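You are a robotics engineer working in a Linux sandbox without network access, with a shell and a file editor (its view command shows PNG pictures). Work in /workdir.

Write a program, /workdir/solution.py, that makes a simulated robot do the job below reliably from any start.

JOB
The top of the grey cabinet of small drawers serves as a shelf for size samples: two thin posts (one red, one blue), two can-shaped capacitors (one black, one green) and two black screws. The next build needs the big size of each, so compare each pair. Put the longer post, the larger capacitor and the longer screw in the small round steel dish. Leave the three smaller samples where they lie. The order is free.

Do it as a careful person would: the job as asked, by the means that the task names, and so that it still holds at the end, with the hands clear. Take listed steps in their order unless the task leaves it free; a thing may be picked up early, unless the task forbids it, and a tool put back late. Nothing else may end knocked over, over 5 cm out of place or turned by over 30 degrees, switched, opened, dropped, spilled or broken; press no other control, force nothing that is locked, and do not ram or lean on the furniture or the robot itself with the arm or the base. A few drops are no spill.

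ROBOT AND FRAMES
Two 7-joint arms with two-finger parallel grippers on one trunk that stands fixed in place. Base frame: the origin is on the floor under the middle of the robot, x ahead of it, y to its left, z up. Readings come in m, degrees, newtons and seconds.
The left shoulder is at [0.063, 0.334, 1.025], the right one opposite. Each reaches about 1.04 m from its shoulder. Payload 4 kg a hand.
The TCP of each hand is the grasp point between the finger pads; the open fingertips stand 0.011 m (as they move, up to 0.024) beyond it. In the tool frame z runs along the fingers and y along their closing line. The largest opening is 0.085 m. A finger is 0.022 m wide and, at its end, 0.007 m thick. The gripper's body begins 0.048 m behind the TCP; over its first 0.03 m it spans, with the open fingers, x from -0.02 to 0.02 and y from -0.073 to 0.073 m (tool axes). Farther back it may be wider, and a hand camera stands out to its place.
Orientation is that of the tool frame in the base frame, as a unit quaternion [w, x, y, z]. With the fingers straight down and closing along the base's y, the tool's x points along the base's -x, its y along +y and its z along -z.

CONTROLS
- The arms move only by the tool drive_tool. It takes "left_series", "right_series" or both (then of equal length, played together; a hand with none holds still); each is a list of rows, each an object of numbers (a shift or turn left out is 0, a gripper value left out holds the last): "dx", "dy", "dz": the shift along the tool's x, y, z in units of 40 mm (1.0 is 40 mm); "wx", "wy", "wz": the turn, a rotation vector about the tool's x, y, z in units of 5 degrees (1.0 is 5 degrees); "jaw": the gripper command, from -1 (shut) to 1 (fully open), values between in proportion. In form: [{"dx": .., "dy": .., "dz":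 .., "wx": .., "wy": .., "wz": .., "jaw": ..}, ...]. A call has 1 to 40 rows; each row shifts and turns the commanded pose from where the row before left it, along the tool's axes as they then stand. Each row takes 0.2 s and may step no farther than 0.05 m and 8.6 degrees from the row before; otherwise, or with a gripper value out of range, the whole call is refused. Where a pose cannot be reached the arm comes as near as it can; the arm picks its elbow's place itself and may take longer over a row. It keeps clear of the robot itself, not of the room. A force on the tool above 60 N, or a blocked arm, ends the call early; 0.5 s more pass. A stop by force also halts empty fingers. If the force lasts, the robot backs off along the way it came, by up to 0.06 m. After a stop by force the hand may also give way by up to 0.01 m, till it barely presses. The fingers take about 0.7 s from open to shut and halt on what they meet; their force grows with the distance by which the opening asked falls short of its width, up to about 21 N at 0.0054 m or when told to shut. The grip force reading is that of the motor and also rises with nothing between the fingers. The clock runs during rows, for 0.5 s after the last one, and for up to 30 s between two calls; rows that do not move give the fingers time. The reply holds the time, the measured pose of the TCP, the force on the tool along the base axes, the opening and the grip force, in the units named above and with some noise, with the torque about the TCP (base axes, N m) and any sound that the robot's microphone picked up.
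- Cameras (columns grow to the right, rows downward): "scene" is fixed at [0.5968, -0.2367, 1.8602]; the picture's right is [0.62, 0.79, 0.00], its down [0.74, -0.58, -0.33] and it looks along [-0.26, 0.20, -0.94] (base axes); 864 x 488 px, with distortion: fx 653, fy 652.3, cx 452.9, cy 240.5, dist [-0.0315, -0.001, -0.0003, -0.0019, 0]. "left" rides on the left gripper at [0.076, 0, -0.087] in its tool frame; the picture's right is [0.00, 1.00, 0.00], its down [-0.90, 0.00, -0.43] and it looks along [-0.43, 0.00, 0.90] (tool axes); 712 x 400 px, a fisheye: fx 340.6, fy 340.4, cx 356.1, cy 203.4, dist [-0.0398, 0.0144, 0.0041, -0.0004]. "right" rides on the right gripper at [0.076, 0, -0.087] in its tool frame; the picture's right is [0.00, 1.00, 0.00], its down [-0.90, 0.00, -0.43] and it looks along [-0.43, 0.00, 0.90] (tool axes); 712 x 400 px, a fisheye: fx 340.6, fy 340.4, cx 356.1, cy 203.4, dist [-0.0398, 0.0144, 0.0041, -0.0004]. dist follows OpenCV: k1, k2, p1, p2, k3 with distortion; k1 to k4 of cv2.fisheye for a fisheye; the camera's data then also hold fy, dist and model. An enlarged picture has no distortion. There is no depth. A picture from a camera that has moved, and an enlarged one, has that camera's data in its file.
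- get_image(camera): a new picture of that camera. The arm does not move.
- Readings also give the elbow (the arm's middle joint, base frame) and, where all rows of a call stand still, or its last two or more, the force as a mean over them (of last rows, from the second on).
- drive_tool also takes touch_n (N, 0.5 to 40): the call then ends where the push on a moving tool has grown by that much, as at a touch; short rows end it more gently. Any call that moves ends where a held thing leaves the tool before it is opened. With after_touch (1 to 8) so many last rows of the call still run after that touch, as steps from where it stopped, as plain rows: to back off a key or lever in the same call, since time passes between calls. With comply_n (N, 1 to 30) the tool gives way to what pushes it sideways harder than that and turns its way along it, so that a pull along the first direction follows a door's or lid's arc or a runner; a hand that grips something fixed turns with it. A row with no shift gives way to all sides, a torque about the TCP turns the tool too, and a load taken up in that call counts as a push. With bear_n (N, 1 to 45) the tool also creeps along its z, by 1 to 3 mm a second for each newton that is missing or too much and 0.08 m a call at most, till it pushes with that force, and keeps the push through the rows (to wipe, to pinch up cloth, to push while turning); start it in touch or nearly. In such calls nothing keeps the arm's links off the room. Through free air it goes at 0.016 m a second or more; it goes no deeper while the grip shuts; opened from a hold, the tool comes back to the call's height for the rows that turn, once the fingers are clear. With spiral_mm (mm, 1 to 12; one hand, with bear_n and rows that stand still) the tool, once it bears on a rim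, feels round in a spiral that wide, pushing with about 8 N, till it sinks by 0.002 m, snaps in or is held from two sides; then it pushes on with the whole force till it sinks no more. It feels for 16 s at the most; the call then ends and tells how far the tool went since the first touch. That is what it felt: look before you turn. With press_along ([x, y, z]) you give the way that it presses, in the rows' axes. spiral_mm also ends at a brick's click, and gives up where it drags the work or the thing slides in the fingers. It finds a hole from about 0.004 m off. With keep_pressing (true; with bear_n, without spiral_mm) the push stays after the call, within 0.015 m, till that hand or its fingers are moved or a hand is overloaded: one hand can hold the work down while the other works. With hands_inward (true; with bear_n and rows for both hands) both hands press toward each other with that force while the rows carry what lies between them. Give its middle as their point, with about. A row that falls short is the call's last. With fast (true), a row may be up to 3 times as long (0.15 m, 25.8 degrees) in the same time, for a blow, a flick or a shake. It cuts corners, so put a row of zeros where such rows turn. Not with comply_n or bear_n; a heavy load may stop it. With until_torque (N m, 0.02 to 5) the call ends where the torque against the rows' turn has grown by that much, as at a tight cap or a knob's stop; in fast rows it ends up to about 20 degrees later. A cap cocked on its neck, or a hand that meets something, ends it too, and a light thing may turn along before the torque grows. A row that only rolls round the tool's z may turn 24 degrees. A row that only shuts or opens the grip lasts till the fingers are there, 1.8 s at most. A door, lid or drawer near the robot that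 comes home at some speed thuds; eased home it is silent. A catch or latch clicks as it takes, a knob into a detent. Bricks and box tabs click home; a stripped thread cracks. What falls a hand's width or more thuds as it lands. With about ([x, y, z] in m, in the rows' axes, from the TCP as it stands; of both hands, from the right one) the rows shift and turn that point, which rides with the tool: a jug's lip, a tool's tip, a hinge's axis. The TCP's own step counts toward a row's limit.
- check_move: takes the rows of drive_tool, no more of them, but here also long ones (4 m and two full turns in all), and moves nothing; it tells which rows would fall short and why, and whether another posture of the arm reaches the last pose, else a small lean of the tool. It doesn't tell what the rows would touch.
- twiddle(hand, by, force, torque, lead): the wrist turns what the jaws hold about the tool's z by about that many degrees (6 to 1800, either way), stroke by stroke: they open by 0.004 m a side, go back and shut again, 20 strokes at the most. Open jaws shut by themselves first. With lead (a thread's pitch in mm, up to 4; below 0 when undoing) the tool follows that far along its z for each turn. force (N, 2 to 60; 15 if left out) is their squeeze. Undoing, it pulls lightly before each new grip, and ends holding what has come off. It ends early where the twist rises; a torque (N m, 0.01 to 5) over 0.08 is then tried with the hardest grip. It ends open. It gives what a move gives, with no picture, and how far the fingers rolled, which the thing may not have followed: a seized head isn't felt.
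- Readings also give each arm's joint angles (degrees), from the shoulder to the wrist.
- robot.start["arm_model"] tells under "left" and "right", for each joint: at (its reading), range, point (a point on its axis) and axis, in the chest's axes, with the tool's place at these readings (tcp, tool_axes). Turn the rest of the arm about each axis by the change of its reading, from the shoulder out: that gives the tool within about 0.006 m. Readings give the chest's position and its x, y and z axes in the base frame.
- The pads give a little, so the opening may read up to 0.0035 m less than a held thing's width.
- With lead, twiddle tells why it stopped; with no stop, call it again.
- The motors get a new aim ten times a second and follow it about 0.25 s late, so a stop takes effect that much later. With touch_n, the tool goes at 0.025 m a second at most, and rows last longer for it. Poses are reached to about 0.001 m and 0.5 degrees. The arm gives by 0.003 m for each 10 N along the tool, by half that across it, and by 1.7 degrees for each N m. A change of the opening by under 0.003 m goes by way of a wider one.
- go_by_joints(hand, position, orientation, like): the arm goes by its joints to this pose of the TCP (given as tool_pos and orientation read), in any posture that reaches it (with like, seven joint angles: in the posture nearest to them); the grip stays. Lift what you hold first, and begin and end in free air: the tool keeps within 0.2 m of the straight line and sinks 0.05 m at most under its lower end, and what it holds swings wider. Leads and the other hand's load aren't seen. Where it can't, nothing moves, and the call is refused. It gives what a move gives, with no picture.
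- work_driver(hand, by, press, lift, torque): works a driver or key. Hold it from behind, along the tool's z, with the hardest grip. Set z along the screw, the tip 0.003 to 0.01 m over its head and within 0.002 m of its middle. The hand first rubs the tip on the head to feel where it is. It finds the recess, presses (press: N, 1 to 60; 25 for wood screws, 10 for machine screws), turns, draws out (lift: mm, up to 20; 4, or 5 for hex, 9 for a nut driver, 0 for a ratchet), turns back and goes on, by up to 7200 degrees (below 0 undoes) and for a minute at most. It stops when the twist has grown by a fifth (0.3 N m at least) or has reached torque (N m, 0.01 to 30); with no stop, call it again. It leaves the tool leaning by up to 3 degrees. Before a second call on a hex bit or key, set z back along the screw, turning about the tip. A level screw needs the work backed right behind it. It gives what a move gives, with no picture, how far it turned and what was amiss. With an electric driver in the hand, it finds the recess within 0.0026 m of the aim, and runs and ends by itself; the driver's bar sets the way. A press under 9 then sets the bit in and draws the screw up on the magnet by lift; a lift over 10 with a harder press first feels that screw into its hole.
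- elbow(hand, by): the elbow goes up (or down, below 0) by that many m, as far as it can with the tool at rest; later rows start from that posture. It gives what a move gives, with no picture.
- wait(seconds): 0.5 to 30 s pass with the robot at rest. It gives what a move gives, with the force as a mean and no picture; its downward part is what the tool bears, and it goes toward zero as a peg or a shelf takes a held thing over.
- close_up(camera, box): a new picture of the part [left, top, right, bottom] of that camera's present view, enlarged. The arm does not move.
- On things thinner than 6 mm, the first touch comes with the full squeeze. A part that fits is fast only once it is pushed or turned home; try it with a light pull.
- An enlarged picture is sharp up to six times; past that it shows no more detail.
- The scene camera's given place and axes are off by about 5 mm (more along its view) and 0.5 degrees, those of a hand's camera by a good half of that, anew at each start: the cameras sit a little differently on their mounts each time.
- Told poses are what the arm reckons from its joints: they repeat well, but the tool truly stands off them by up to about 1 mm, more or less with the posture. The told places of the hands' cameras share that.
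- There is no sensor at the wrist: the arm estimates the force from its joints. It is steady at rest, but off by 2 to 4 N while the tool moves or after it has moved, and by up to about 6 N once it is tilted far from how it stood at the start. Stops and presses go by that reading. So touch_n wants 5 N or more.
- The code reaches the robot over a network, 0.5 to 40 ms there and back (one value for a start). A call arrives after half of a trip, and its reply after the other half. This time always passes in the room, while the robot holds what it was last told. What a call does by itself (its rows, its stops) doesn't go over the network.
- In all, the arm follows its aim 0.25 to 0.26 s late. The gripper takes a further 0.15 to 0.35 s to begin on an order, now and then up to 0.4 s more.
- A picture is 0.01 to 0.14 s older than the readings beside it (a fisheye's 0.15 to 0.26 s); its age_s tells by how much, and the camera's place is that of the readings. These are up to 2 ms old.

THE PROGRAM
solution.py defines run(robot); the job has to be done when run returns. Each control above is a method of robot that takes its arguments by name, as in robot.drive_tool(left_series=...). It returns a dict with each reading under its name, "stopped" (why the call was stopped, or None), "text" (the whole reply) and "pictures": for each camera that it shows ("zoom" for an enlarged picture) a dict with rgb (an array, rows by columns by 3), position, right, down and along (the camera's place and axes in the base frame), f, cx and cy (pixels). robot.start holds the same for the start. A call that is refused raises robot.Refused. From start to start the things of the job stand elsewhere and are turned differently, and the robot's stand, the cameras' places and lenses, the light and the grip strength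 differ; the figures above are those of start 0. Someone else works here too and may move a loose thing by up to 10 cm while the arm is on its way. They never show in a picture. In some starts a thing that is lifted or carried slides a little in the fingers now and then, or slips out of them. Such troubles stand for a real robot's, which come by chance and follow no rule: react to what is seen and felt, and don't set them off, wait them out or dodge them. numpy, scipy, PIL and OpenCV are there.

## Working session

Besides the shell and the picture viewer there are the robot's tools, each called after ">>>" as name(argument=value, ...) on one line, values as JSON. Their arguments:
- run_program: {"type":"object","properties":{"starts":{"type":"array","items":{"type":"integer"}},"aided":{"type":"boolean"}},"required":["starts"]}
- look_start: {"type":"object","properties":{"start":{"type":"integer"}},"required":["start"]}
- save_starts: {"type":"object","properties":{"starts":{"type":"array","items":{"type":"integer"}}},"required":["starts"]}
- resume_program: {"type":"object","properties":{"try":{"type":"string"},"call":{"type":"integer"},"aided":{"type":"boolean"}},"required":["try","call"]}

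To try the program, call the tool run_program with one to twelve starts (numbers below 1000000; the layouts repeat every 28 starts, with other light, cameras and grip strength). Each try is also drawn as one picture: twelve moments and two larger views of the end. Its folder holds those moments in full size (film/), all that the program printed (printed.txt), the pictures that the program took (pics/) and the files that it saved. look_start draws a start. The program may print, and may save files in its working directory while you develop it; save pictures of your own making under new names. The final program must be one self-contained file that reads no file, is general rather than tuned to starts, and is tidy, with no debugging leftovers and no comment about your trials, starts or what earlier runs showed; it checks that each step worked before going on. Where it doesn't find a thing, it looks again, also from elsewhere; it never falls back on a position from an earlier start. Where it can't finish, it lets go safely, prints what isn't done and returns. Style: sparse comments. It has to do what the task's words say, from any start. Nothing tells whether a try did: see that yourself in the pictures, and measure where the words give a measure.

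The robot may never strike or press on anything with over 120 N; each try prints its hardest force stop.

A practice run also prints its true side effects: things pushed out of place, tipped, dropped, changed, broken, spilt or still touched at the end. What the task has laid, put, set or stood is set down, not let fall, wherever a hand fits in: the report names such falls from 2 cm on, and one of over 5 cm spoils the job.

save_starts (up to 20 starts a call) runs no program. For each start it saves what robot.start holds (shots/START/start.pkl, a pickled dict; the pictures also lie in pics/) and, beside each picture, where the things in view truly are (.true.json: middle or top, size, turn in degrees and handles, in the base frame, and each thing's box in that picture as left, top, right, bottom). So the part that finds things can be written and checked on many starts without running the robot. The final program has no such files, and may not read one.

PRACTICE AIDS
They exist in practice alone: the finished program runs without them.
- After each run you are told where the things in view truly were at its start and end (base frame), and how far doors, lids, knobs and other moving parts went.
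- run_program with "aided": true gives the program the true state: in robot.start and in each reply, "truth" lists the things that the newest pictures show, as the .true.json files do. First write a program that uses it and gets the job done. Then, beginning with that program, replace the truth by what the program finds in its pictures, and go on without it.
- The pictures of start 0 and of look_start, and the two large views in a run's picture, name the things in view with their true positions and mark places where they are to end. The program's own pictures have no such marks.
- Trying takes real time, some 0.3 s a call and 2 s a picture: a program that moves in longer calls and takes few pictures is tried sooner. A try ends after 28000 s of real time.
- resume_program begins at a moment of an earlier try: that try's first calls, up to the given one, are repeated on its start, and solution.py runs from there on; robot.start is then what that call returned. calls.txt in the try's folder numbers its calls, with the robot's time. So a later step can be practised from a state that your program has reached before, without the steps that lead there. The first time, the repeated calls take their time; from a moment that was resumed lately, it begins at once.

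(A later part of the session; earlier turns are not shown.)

```bash
cd /workdir && cat build.sh && cat rim_tail.py && cat runs/030_start3/printed.txt | tail -30
```

```text
#!/bin/sh
cd /workdir
cat p1_head.py p2_vision.py p3_arm.py p4_job.py > clean.py
if [ "$1" = final ]; then cp clean.py solution.py; else cat clean.py dev_tail.py > solution.py; fi
python3 -c "import solution" && wc -l clean.py


# practice only: leave the wanted samples close by the dish's rim, then let the job go on
import os as _os
_gb = Job.get_bearings
def _bearings(self):
    _gb(self)
    rng, arm, shelf, dish = np.random.default_rng(int.from_bytes(_os.urandom(4), 'little')), self.main, self.shelf, self.dish
    k = 0 if self.dish.xy[0] > 0.47 else 2
    s = self.wanted[k]
    for _ in range(4):
        view = self.inspect(arm, s) or self.search(s)
        grip = self.plan(arm, s, self.obstacles(s, view))
        if self.pick(arm, s, grip, True): break
    self.leave_shelf(s, 25)
    while True:
        b = rng.uniform(0, 360); yaw = self.yaw + 45 + wrap(b + 90 + rng.uniform(-20, 20) - self.yaw - 45, 180)
        xy = dish.xy + unit(b) * (dish.radius + 0.024 + s.width / 2)
        pose = arm.stance(xy, self.level('bench'), yaw, 25)
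        if all(arm.reaches(p) and self.clearance(p, 0.02) > 0.01 for p in (pose, raised(pose, 0.06))): break
    self.travel(arm, raised(pose, 0.04), height=0.04); self.set_down(arm, pose); arm.rise(0.03)
    depth = rng.uniform(0.001, 0.009)
    way = unit(b)
    for lean, flip in product((15, 0, -10), (180, 0)):
        p = arm.unwound(np.array([*(dish.xy - (dish.radius + PAD) * way), dish.rim - 0.009 + PAD * abs(unit(lean)[1]), b + flip, *(lean * way)]))
        start, end = shifted(p, -0.008 * way), shifted(p, (0.024 + depth) * way)
        if all(arm.reaches(q) and self.clearance(q, 0) > 0.006 for q in (raised(start, 0.05), start, end)):
            self.travel(arm, raised(start, 0.05), gap=0); arm.move(start, step=0.005, touch_n=10); arm.move(end, step=0.004, touch_n=10)
            back = shifted(arm.at, -0.006 * way); self.drive(arm, back, raised(back, 0.05), step=0.01); break
    self.find_dish()
    s.place, s.xy = 'bench', xy
    self.wanted = [s]
    _LOG.append(f'RIM {s.name} bearing {b:.0f} depth {depth:.4f} {_f(xy)} dish {_f(dish.xy)}'); print(_LOG[-1])
    return self.wanted
Job.get_bearings = _bearings
post: blue 38 x 6 mm against red 21 x 5 mm
screw: black 33 x 3 mm against black 12 x 3 mm
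capacitor: green 23 x 10 mm against black 15 x 7 mm
RIM capacitor bearing 145 depth 0.0084 [0.3265, 0.3706] dish [0.3602, 0.3487]
the capacitor is not to be seen
the capacitor is not to be seen
the capacitor is not to be seen
not done: no bigger capacitor seen in the dish
```

```bash
cd /workdir && cat runs/030_start3/log.txt | head -80; ls runs/030_start3 runs/030_start3/film; cat runs/030_start3/calls.txt | head -60
```

```text
  l t9.2 at [0.343, 0.485, 1.147, -90.081, 0.081, 0.081] err [-0.0, 0.5, 0.3, -0.1, 0.1, 0.1] gap 0.0 F [0.6, -1.4, 1.2]  
  r t16.7 at [0.396, -0.133, 1.194, 0.0, -11.82, -0.0] err [-0.3, 0.2, -0.1, 0.0, 0.2, -0.0] gap 0.0 F [-0.7, -0.2, -0.2]  
  look #0
  look #1
  r t18.5 at [0.42, -0.147, 1.194, 0.115, -12.174, -0.242] err [0.1, -0.6, -0.2, 0.1, -0.2, -0.2] gap 0.0 F [0.1, -0.4, -1.0]  
  look #2
  r t21.7 at [0.42, -0.246, 1.194, 0.115, -12.06, -0.127] err [-0.5, 0.3, 0.3, 0.1, -0.1, -0.1] gap 0.0 F [-0.2, 0.2, 0.0]  
  look #3
  r t26.3 at [0.342, -0.484, 1.147, -0.344, 0.231, 0.458] err [-1.1, 0.0, 1.9, -0.3, 0.2, 0.5] gap 0.0 F [-0.3, 0.0, 0.4]  
survey_shelf [[0.4453, -0.1329, 1.0468]] True Shelf(xy=array([ 0.46931665, -0.19692759]), half=array([0.0805, 0.1985]), angle=np.float64(0.0), z=np.float64(1.0445993735502546)) red[0.5, -0.1278]0.0214x0.0050 blue[0.4398, -0.0752]0.0380x0.0055 black[0.5004, -0.3215]0.0117x0.0033 black[0.44, -0.2725]0.0328x0.0031 black[0.5006, -0.2261]0.0147x0.0074 green[0.4401, -0.1678]0.0229x0.0105
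  l t29.9 at [0.45, 0.419, 0.882, -90.083, -0.227, 24.75] err [0.8, 0.2, 0.2, -0.1, -0.2, -0.2] gap 0.0 F [0.2, 0.0, 0.9]  
  look #4
  look #5
  l t32.3 at [0.33, 0.418, 0.882, -89.917, -0.1, 25.066] err [0.2, -0.2, 0.2, 0.1, -0.1, 0.1] gap 0.0 F [-0.4, -0.7, 1.1]  
  look #6
survey_dish True Dish(xy=array([0.38327866, 0.33036139]), radius=np.float64(0.04032898104265746), rim=np.float64(0.7657716805494645)) offsets [-0.00044254  0.00099469 -0.00025621] [-0.00214413 -0.0063     -0.00126458]
  l t38.4 at [0.441, -0.123, 1.095, -90.0, 0.082, 25.242] err [0.7, -0.3, 0.5, 0.0, 0.1, 0.2] gap 0.0 F [-1.0, -1.4, 1.2]  
  look #7
sight [left <capacitor shelf [0.441, -0.1755] -90> shelf [0.4401, -0.1678] 0.0700] -> view
plan [left <capacitor shelf [0.441, -0.1755] -90> arr] -> <grip [0.441, -0.1837, 1.0484, -89.9725, -0.012, 25.0] w0.0105 gap0.0305 room0.0040>
  l t41.2 at [0.441, -0.179, 1.074, -89.917, 0.309, 24.829] err [-0.2, 0.3, 0.4, 0.1, 0.3, -0.2] gap 0.0308 F [-0.5, -1.6, 1.5]  
  look #8
sight [left <capacitor shelf [0.4413, -0.1713] 89> shelf [0.441, -0.1755] 0.0400] -> view
  l t42.7 at [0.441, -0.18, 1.065, -90.083, -0.063, 25.225] err [-0.6, -0.1, 0.3, -0.1, -0.1, 0.2] gap 0.0308 F [-1.0, -0.7, 1.3]  
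  l t45.0 at [0.441, -0.179, 1.054, -90.0, 0.0, 25.163] err [-0.4, 0.2, 27.4, -0.0, 0.0, 0.2] gap 0.0313 F [-1.2, -0.1, 2.2] stopped in row 9 (left hand): the force on the tool changed by as much as was asked; the c 
  look #9
sight [left <capacitor shelf [0.4411, -0.171] -90> shelf [0.4413, -0.1713] 0.0400] -> view
  l t46.8 at [0.441, -0.179, 1.055, -90.0, 0.0, 25.163] err  gap 0.014 F [-1.2, -0.8, 3.2]  
  l t47.9 at [0.442, -0.179, 1.055, -90.083, -0.063, 25.066] err  gap 0.012 F [-1.8, -0.8, 3.9]  
  l t49.6 at [0.441, -0.169, 1.079, -90.083, -0.145, 25.146] err [-0.2, -0.7, -0.7, -0.0, -0.1, 0.1] gap 0.012 F [0.1, -0.6, 0.4]  
pick <capacitor shelf [0.4411, -0.171] -90> -> True felt {'shelf': 1.0507}
  l t54.3 at [0.468, 0.079, 0.801, -89.917, -0.1, 24.908] err [-1.8, 2.3, 0.5, 0.1, -0.1, -0.1] gap 0.012 F [-1.0, -1.0, 0.8]  
  l t57.6 at [0.321, 0.362, 0.793, -126.188, 14.804, 20.072] err [-0.0, -0.4, 0.8, 0.1, 0.0, -0.1] gap 0.012 F [-0.6, -1.1, 1.0]  
  l t59.1 at [0.321, 0.362, 0.777, -126.188, 14.804, 20.072] err [0.2, -0.3, 0.2, 0.1, 0.0, -0.1] gap 0.012 F [0.4, -1.7, 1.0]  
  l t62.4 at [0.321, 0.362, 0.755, -126.135, 14.808, 20.096] err [0.6, -0.2, 17.3, 0.1, 0.0, -0.1] gap 0.012 F [-1.2, -0.5, 1.7] stopped in row 14 (left hand): the force on the tool changed by as much as was asked; the  
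  l t63.5 at [0.321, 0.362, 0.756, -126.135, 14.808, 20.096] err [-0.1, 0.1, 0.0, -0.0, 0.0, 0.0] gap 0.012 F [-1.0, -0.7, 1.4]  
  l t64.8 at [0.321, 0.362, 0.755, -126.135, 14.808, 20.096] err  gap 0.0173 F [-1.0, -0.8, 1.4]  ['heard: thud']
  l t66.8 at [0.329, 0.373, 0.785, -126.135, 14.808, 20.096] err [0.1, 0.3, -0.3, 0.0, 0.0, 0.0] gap 0.0173 F [-0.7, -1.4, 0.2]  
  l t68.5 at [0.329, 0.373, 0.815, -126.188, 14.804, 20.072] err [0.4, -0.5, -0.1, -0.1, -0.0, -0.0] gap 0.0173 F [-1.6, -1.0, -0.1]  
  l t72.6 at [0.431, 0.296, 0.808, -35.385, -0.293, 0.214] err [-0.4, 0.1, 0.9, -0.1, -0.3, 0.2] gap 0.0 F [0.1, 0.4, 0.6]  
  l t75.7 at [0.43, 0.296, 0.757, -35.275, 0.074, -0.144] err [-1.3, -0.0, -0.3, 0.0, 0.1, -0.1] gap 0.0 F [-0.2, 0.7, 1.4]  
  l t78.6 at [0.4, 0.319, 0.757, -35.275, 0.074, -0.144] err [0.8, -0.1, 0.1, 0.0, 0.1, -0.1] gap 0.0 F [1.0, -0.2, 0.9]  
  l t80.9 at [0.405, 0.317, 0.807, -35.275, 0.074, -0.144] err [0.3, 1.1, 0.0, -0.0, 0.0, 0.0] gap 0.0 F [1.1, 0.4, 0.6]  
  l t84.2 at [0.383, 0.395, 0.851, -90.0, 0.163, 25.163] err [-0.3, -0.6, 0.3, 0.0, 0.2, 0.2] gap 0.0 F [-0.7, -0.6, 1.6]  
  look #10
see_dish True [0.3602, 0.3487]
find_dish [] -> None
RIM capacitor bearing 145 depth 0.0084 [0.3265, 0.3706] dish [0.3602, 0.3487]
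  l t86.0 at [0.326, 0.415, 0.842, -90.0, 0.163, 25.163] err [-0.1, -0.2, -0.7, 0.0, 0.2, 0.2] gap 0.0 F [-0.1, -0.7, 1.5]  
  look #11
see_dish True [0.3603, 0.3487]
  look #12
sight [left <capacitor bench [0.3265, 0.3706] -90> bench [0.3265, 0.3706] 0.0700] -> None
  l t88.2 at [0.361, 0.394, 0.846, -90.083, -0.227, 24.908] err [0.6, 0.3, 0.2, -0.1, -0.2, -0.1] gap 0.0 F [-0.5, -1.2, -0.1]  
  look #13
see_dish True [0.3601, 0.3488]
  look #14
sight [left <capacitor dish [0.3263, 0.3706] -90> dish [0.3601, 0.3488] 0.0450] -> None
  l t90.0 at [0.39, 0.394, 0.846, -89.917, 0.063, 25.225] err [-0.2, -0.0, -0.3, 0.1, 0.1, 0.2] gap 0.0 F [-0.3, -1.5, 0.5]  
  look #15
see_dish True [0.3602, 0.3487]
  look #16
sight [left <capacitor dish [0.3264, 0.3706] -90> dish [0.3602, 0.3487] 0.0450] -> None
  l t93.4 at [0.378, 0.506, 1.033, -89.917, 0.146, 24.671] err [-1.0, -0.3, 0.8, 0.1, 0.1, -0.3] gap 0.0 F [0.0, -0.8, 1.0]  
  look #17
sight [left <capacitor dish [0.3264, 0.3706] -90> bench [0.3793, 0.4016] 0.1150] -> None
  l t96.3 at [0.381, 0.346, 1.033, -90.0, 0.0, 25.163] err [1.3, -0.3, 0.6, 0.0, -0.0, 0.2] gap 0.0 F [0.1, -0.8, 0.3]  
  look #18
sight [left <capacitor dish [0.3264, 0.3706] -90> bench [0.3793, 0.2416] 0.1150] -> None
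  l t99.8 at [0.539, 0.506, 1.032, -89.917, -0.1, 25.066] err [-0.7, -0.2, 0.2, 0.1, -0.1, 0.1] gap 0.0 F [-0.4, -1.5, 1.6]  
  look #19
sight [left <capacitor dish [0.3264, 0.3706] -90> bench [0.5393, 0.4016] 0.1150] -> None
  l t102.8 at [0.54, 0.347, 1.032, -89.917, -0.1, 25.066] err [0.3, -0.0, -0.1, 0.1, -0.1, 0.1] gap 0.0 F [0.3, -0.3, 0.9]  
  look #20
sight [left <capacitor dish [0.3264, 0.3706] -90> bench [0.5393, 0.2416] 0.1150] -> None
  l t106.2 at [0.379, 0.187, 1.031, -89.917, -0.1, 25.066] err [-0.3, 0.8, -0.8, 0.1, -0.1, 0.1] gap 0.0 F [0.2, -1.0, 1.1]  
  look #21
sight [left <capacitor dish [0.3264, 0.3706] -90> bench [0.3793, 0.0816] 0.1150] -> None
  l t109.3 at [0.54, 0.186, 1.032, -90.0, 0.0, 25.005] err [0.5, -1.0, -0.2, 0.0, -0.0, 0.0] gap 0.0 F [0.4, -1.8, 0.3]  
  look #22
runs/030_start3:
calls.txt
film
film.png
log.txt
looks.pkl
pics
printed.txt
solution.py

runs/030_start3/film:
00_0s.png
01_32s.png
02_54s.png
03_81s.png
04_100s.png
05_129s.png
06_158s.png
07_202s.png
08_242s.png
09_312s.png
10_370s.png
11_456s.png
1 9.2 s drive_tool
2 16.7 s drive_tool
3 16.7 s close_up
4 16.8 s close_up
5 18.5 s drive_tool
6 18.5 s close_up
7 21.7 s drive_tool
8 21.7 s close_up
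9 26.3 s drive_tool
10 29.9 s drive_tool
11 29.9 s close_up
12 30.0 s close_up
13 32.3 s drive_tool
14 32.3 s close_up
15 38.4 s drive_tool
16 38.4 s close_up
17 41.2 s drive_tool
18 41.2 s close_up
19 42.7 s drive_tool
20 45.0 s drive_tool
21 45.0 s close_up
22 46.8 s drive_tool
23 47.9 s drive_tool
24 49.6 s drive_tool
25 54.3 s drive_tool
26 57.6 s drive_tool
27 59.1 s drive_tool
28 62.4 s drive_tool
29 63.5 s drive_tool
30 64.8 s drive_tool
31 66.8 s drive_tool
32 68.5 s drive_tool
33 72.6 s drive_tool
34 75.7 s drive_tool
35 78.6 s drive_tool
36 80.9 s drive_tool
37 84.2 s drive_tool
38 84.2 s close_up
39 86.0 s drive_tool
40 86.0 s close_up
41 86.1 s close_up
42 88.2 s drive_tool
43 88.2 s close_up
44 88.3 s close_up
45 90.0 s drive_tool
46 90.0 s close_up
47 90.0 s close_up
48 93.4 s drive_tool
49 93.4 s close_up
50 96.3 s drive_tool
51 96.3 s close_up
52 99.8 s drive_tool
53 99.8 s close_up
54 102.8 s drive_tool
55 102.8 s close_up
56 106.2 s drive_tool
57 106.2 s close_up
58 109.3 s drive_tool
59 109.3 s close_up
60 113.0 s drive_tool
```

```bash
cd /workdir && cat runs/030_start5/log.txt | head -80
```

```text
  l t9.0 at [0.343, 0.484, 1.158, -89.838, -0.243, -0.081] err [0.0, -0.4, 0.0, 0.2, -0.2, -0.1] gap 0.0 F [-0.2, -0.8, 1.4]  
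  r t15.6 at [0.439, -0.124, 1.206, -0.0, -12.288, -0.0] err [0.4, -0.0, 0.3, -0.0, -0.3, -0.0] gap 0.0 F [0.8, 1.0, 1.1]  
  look #0
  look #1
  r t17.6 at [0.467, -0.098, 1.206, 0.0, -11.706, 0.115] err [-0.5, 0.0, 0.4, 0.0, 0.3, 0.1] gap 0.0 F [1.1, 0.9, -0.3]  
  look #2
  r t20.8 at [0.469, -0.198, 1.205, 0.115, -12.402, -0.242] err [0.9, -0.0, -0.6, 0.1, -0.4, -0.2] gap 0.0 F [1.1, 0.7, -0.4]  
  look #3
  r t25.9 at [0.343, -0.485, 1.147, 0.115, 0.344, 0.115] err [0.0, 0.2, 0.2, 0.1, 0.3, 0.1] gap 0.0 F [1.7, 0.5, 1.0]  
survey_shelf [[0.4876, -0.1244, 1.0582]] True Shelf(xy=array([ 0.51862029, -0.14885196]), half=array([0.0825, 0.199 ]), angle=np.float64(0.0), z=np.float64(1.046994906578361)) red[0.5499, -0.0797]0.0209x0.0055 blue[0.4899, -0.0277]0.0375x0.0060 black[0.5512, -0.2726]0.0113x0.0031 black[0.4909, -0.2238]0.0327x0.0031 black[0.5511, -0.1776]0.0150x0.0073 green[0.4908, -0.1199]0.0219x0.0106
  l t30.0 at [0.508, 0.312, 0.911, -90.415, 0.335, 24.907] err [-1.5, -0.7, -0.9, -0.4, 0.3, -0.1] gap 0.0 F [1.0, -1.8, 2.5]  
  look #4
  look #5
  l t32.4 at [0.389, 0.312, 0.913, -89.917, 0.145, 24.829] err [-0.3, -0.3, 0.2, 0.1, 0.1, -0.2] gap 0.0 F [1.2, -1.0, 1.2]  
  look #6
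survey_dish True Dish(xy=array([0.45420085, 0.24643473]), radius=np.float64(0.040304269216896976), rim=np.float64(0.7670862405116586)) offsets [-0.00125631 -0.00102792 -0.0007461 ] [-0.00065517 -0.000501   -0.00038566]
  l t37.4 at [0.492, -0.074, 1.099, -89.917, -0.018, 25.145] err [1.2, 1.1, 2.0, 0.1, -0.0, 0.1] gap 0.0 F [-0.2, -1.3, 1.3]  
  look #7
sight [left <capacitor shelf [0.4908, -0.1252] -89> shelf [0.4908, -0.1199] 0.0700] -> view
plan [left <capacitor shelf [0.4908, -0.1252] -89> arr] -> <grip [0.4909, -0.1334, 1.0508, -89.1842, -0.3559, 24.9975] w0.0106 gap0.0306 room0.0040>
  l t40.2 at [0.491, -0.129, 1.076, -89.004, -0.709, 25.157] err [0.1, 0.1, -0.2, 0.2, -0.4, 0.2] gap 0.0308 F [2.0, 0.8, 2.0]  
  look #8
sight [left <capacitor shelf [0.4908, -0.1252] -89> shelf [0.4908, -0.1252] 0.0400] -> None
  l t42.1 at [0.49, -0.118, 1.101, -89.004, -0.709, 25.157] err [-0.4, -0.1, 0.2, -0.0, 0.0, 0.0] gap 0.0308 F [-0.5, 0.4, 2.8]  
pick <capacitor shelf [0.4908, -0.1252] -89> -> False felt {}
  l t44.2 at [0.491, -0.08, 1.097, -89.917, 0.064, 24.75] err [0.4, -0.3, 0.3, 0.1, 0.1, -0.3] gap 0.0 F [0.1, -1.5, 2.4]  
  look #9
sight [left <capacitor shelf [0.544, -0.1714] 90> shelf [0.4908, -0.1252] 0.0700] -> view
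plan [left <capacitor shelf [0.544, -0.1714] 90> arr] -> <grip [0.544, -0.1709, 1.0555, -90.3454, 0.3316, 54.999] w0.0106 gap0.0306 room0.0004>
  l t48.3 at [0.544, -0.158, 1.08, -90.731, 0.605, 55.155] err [0.1, -0.2, -0.3, -0.4, 0.3, 0.2] gap 0.0308 F [0.8, 1.0, 4.6]  
  look #10
sight [left <capacitor shelf [0.5415, -0.1707] 88> shelf [0.544, -0.1714] 0.0400] -> view
  l t50.0 at [0.541, -0.17, 1.072, -90.274, 0.132, 55.124] err [-0.6, -0.1, 0.2, 0.1, -0.2, 0.1] gap 0.0308 F [2.7, 1.1, 2.5]  
  l t52.4 at [0.541, -0.17, 1.059, -90.091, 0.381, 54.905] err [-0.5, 0.1, 25.6, 0.3, 0.0, -0.1] gap 0.0308 F [1.7, -0.2, 4.3] stopped in row 9 (left hand): the force on the tool changed by as much as was asked; the c 
  look #11
sight [left <capacitor shelf [0.5423, -0.1706] 88> shelf [0.5415, -0.1707] 0.0400] -> view
  l t53.8 at [0.541, -0.17, 1.059, -90.091, 0.381, 54.905] err  gap 0.0152 F [2.9, 0.5, 5.2]  
  l t54.9 at [0.542, -0.17, 1.059, -90.183, 0.172, 55.015] err  gap 0.012 F [3.6, -0.3, 6.3]  
  l t57.0 at [0.541, -0.137, 1.084, -90.091, 0.381, 54.905] err [-0.7, -0.0, -0.2, 0.1, 0.2, -0.1] gap 0.012 F [2.6, 0.1, 3.5]  
pick <capacitor shelf [0.5423, -0.1706] 88> -> True felt {'shelf': 1.0513}
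  l t62.0 at [0.519, 0.125, 0.802, -89.917, -0.1, 24.908] err [0.7, -0.7, 0.0, 0.1, -0.1, -0.1] gap 0.012 F [1.3, -0.3, 0.9]  
  l t67.1 at [0.493, 0.189, 0.794, 33.455, -20.764, -13.599] err [0.3, 0.2, -0.1, -0.2, 0.0, 0.3] gap 0.012 F [-2.2, 0.0, -0.5]  
  l t68.6 at [0.493, 0.19, 0.778, 33.972, -20.937, -14.128] err [0.6, 0.5, -0.5, 0.3, -0.1, -0.3] gap 0.012 F [0.0, 2.2, 2.0]  
  l t71.3 at [0.492, 0.189, 0.762, 33.455, -20.73, -13.709] err [-0.1, -0.1, 23.4, -0.2, 0.1, 0.1] gap 0.012 F [0.9, 0.2, 0.7] stopped in row 11 (left hand): the force on the tool changed by as much as was asked; the  
  l t72.4 at [0.492, 0.189, 0.763, 33.455, -20.764, -13.599] err [0.1, -0.2, -0.0, 0.0, -0.0, 0.1] gap 0.012 F [1.1, 1.8, -0.1]  
  l t73.5 at [0.492, 0.189, 0.763, 33.455, -20.764, -13.599] err  gap 0.0172 F [1.4, 2.1, 0.1]  
  l t75.4 at [0.481, 0.182, 0.793, 33.455, -20.764, -13.599] err [-0.4, -0.1, -0.3, 0.0, 0.0, 0.0] gap 0.0172 F [-0.3, 1.7, -0.4]  
  l t77.1 at [0.481, 0.181, 0.822, 33.455, -20.764, -13.599] err [0.1, -0.6, -0.3, 0.0, 0.0, 0.0] gap 0.0172 F [-2.5, 0.8, 0.4]  
  l t81.0 at [0.428, 0.3, 0.811, 115.474, 6.398, -13.556] err [-0.7, 0.3, 0.4, 0.1, -0.0, -0.0] gap 0.0 F [0.7, 0.1, 1.5] J[61, 61, 84, 111, -50, 70, -75]  
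  l t84.1 at [0.428, 0.3, 0.761, 115.474, 6.398, -13.556] err [-0.7, 0.4, 0.2, 0.1, -0.0, -0.0] gap 0.0 F [-1.2, -1.3, -1.7] J[59, 65, 78, 113, -55, 65, -73]  
  l t86.8 at [0.443, 0.269, 0.761, 115.377, 6.383, -13.555] err [-0.6, 0.2, 0.1, -0.0, -0.0, -0.0] gap 0.0 F [-0.8, -0.1, -0.3] J[61, 67, 78, 108, -55, 69, -79]  
  l t89.1 at [0.441, 0.274, 0.811, 115.474, 6.398, -13.556] err [-0.0, -0.2, 0.3, 0.1, 0.0, -0.0] gap 0.0 F [-3.4, -0.9, -0.4] J[62, 62, 83, 108, -50, 73, -80]  
  l t96.6 at [0.454, 0.311, 0.852, -90.332, 0.072, 25.005] err [-0.0, 0.0, 0.3, -0.3, 0.1, 0.0] gap 0.0 F [2.1, -0.7, -0.1] J[-2, 30, 21, 110, -40, 59, 139]  
  look #12
see_dish True [0.4678, 0.2212]
find_dish [] -> None
RIM capacitor bearing 295 depth 0.0030 [0.484, 0.1836] dish [0.4678, 0.2212]
  l t100.8 at [0.389, 0.411, 1.216, -90.415, -0.073, 24.988] err [-0.3, -1.1, -0.5, -0.1, -0.1, -0.0] gap 0.0 F [-0.2, 0.2, 0.9] J[-40, 13, -9, 61, -22, 118, 114]  
  l t105.3 at [0.343, 0.484, 1.147, -89.838, 0.324, 0.0] err [-0.1, -0.4, 0.1, 0.2, 0.3, 0.0] gap 0.0 F [-1.0, -0.3, 1.3]  
  l t110.0 at [0.483, 0.229, 0.843, -90.415, -0.073, 24.829] err [-0.8, 0.9, -1.0, -0.4, -0.1, -0.2] gap 0.0 F [0.1, -0.1, 1.3]  
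  look #13
see_dish True [0.4677, 0.2206]
  look #14
sight [left <capacitor bench [0.4865, 0.1794] 27> bench [0.484, 0.1836] 0.0700] -> view
  l t112.9 at [0.578, 0.141, 0.784, -89.751, -0.054, 24.829] err [-0.2, 0.5, 0.3, 0.2, -0.1, -0.2] gap 0.0 F [1.9, 0.3, 2.5]  
  l t116.9 at [0.579, 0.14, 0.754, -89.917, -0.018, 24.829] err [0.4, -0.4, 30.7, 0.1, -0.0, -0.2] gap 0.0 F [-0.6, -1.0, 1.1] stopped in row 17 (left hand): the force on the tool changed by as much as was asked; the  
  l t118.6 at [0.579, 0.14, 0.785, -89.834, 0.127, 25.321] err [-0.4, 0.5, 0.2, 0.1, 0.1, 0.5] gap 0.0 F [1.2, -1.2, 1.3]  
  l t120.9 at [0.486, 0.224, 0.845, -90.415, 0.009, 24.908] err [-0.2, -0.4, -0.1, -0.4, 0.0, -0.1] gap 0.0 F [0.4, -2.0, 1.4]  
  look #15
see_dish True [0.4683, 0.2209]
  look #16
sight [left <capacitor bench [0.4863, 0.1801] 27> bench [0.4865, 0.1794] 0.0700] -> view
plan [left <capacitor bench [0.4863, 0.1801] 27> arr] -> <grip [0.491, 0.1825, 0.7514, 27.1352, -8.8993, -4.5609] w0.0106 gap0.0306 room-0.0012>
  l t124.2 at [0.469, 0.286, 0.892, -89.751, -0.054, 24.987] err [0.7, 0.4, -0.2, 0.2, -0.1, -0.0] gap 0.0 F [-0.2, 0.0, 2.7]  
  look #17
  l t127.0 at [0.495, 0.168, 0.815, -62.7, -7.044, 13.17] err [-0.2, 0.0, -0.7, 0.0, -0.2, -0.2] gap 0.0 F [-2.0, -1.0, 0.1]  
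  l t129.9 at [0.495, 0.168, 0.766, -62.7, -6.706, 13.501] err [-0.4, -0.0, 0.1, 0.0, 0.2, 0.2] gap 0.0 F [-1.3, 0.3, 0.4]  
  l t132.7 at [0.479, 0.2, 0.766, -62.7, -6.706, 13.501] err [0.0, -0.5, -0.1, 0.0, 0.2, 0.2] gap 0.0 F [-1.5, 0.2, 0.5]  
  l t135.0 at [0.482, 0.194, 0.815, -62.859, -6.689, 13.515] err [0.1, -0.4, -0.4, -0.2, 0.0, 0.0] gap 0.0 F [0.2, 0.4, -1.0]  
  l t137.5 at [0.468, 0.286, 0.852, -90.083, -0.227, 24.75] err [0.1, -0.3, 0.3, -0.1, -0.2, -0.2] gap 0.0 F [-0.4, 0.4, 2.9]  
```

```bash
cd /workdir && cat looks.py | head -40; ls runs/030_start5/pics | head -40; cat runs/030_start5/printed.txt | tail
```

```text
import pickle, sys, cv2, numpy as np
import clean as C
def load(run):
    L = pickle.load(open(f'runs/{run}/looks.pkl', 'rb'))
    def get(i):
        d = L[i]; p = dict(d['pic']); p['rgb'] = cv2.imdecode(d['png'], 1)
        p['free'] = C.free_of_hand(p, d['at'][:3], d['axes'], d['gap']); p['at'] = d['at']; return p
    get.n = len(L)
    return get
def sheet(ims, labels, out='v/m.png', cols=3, size=330):
    tiles = []
    for im, l in zip(ims, labels):
        if im.ndim == 2: im = np.dstack([np.clip(im * 255, 0, 255).astype(np.uint8)] * 3)
        k = size / max(im.shape[:2]); im = cv2.resize(im, None, fx=k, fy=k, interpolation=cv2.INTER_AREA)
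        t = np.zeros((size, size, 3), np.uint8); t[:im.shape[0], :im.shape[1]] = im[:size, :size, ::-1]
        cv2.putText(t, str(l), (4, 14), 0, 0.45, (0, 255, 255), 1); tiles.append(t)
    while len(tiles) % cols: tiles.append(np.zeros_like(tiles[0]))
    cv2.imwrite(out, np.vstack([np.hstack(tiles[i:i + cols]) for i in range(0, len(tiles), cols)]))
if __name__ == '__main__':
    g = load(sys.argv[1]); idx = [int(a) for a in sys.argv[2:]]
    sheet([g(i)['rgb'] for i in idx], idx, cols=min(3, len(idx)), size=420 if len(idx) < 3 else 330)
000_left.json
000_left.png
000_right.json
000_right.png
000_scene.json
000_scene.png
005_zoom.json
005_zoom.png
006_zoom.json
006_zoom.png
008_zoom.json
008_zoom.png
011_zoom.json
011_zoom.png
015_zoom.json
015_zoom.png
016_zoom.json
016_zoom.png
019_zoom.json
019_zoom.png
021_zoom.json
021_zoom.png
024_zoom.json
024_zoom.png
027_zoom.json
027_zoom.png
030_zoom.json
030_zoom.png
033_zoom.json
033_zoom.png
057_zoom.json
057_zoom.png
064_zoom.json
064_zoom.png
065_zoom.json
065_zoom.png
071_zoom.json
071_zoom.png
072_zoom.json
072_zoom.png
post: blue 38 x 6 mm against red 21 x 5 mm
screw: black 33 x 3 mm against black 11 x 3 mm
capacitor: green 22 x 11 mm against black 15 x 7 mm
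RIM capacitor bearing 295 depth 0.0030 [0.484, 0.1836] dish [0.4678, 0.2212]
all three are in the dish
```

```bash
cd /workdir && python3 looks.py 030_start5 7 8 9 10 11
```

```text
(no output)
```

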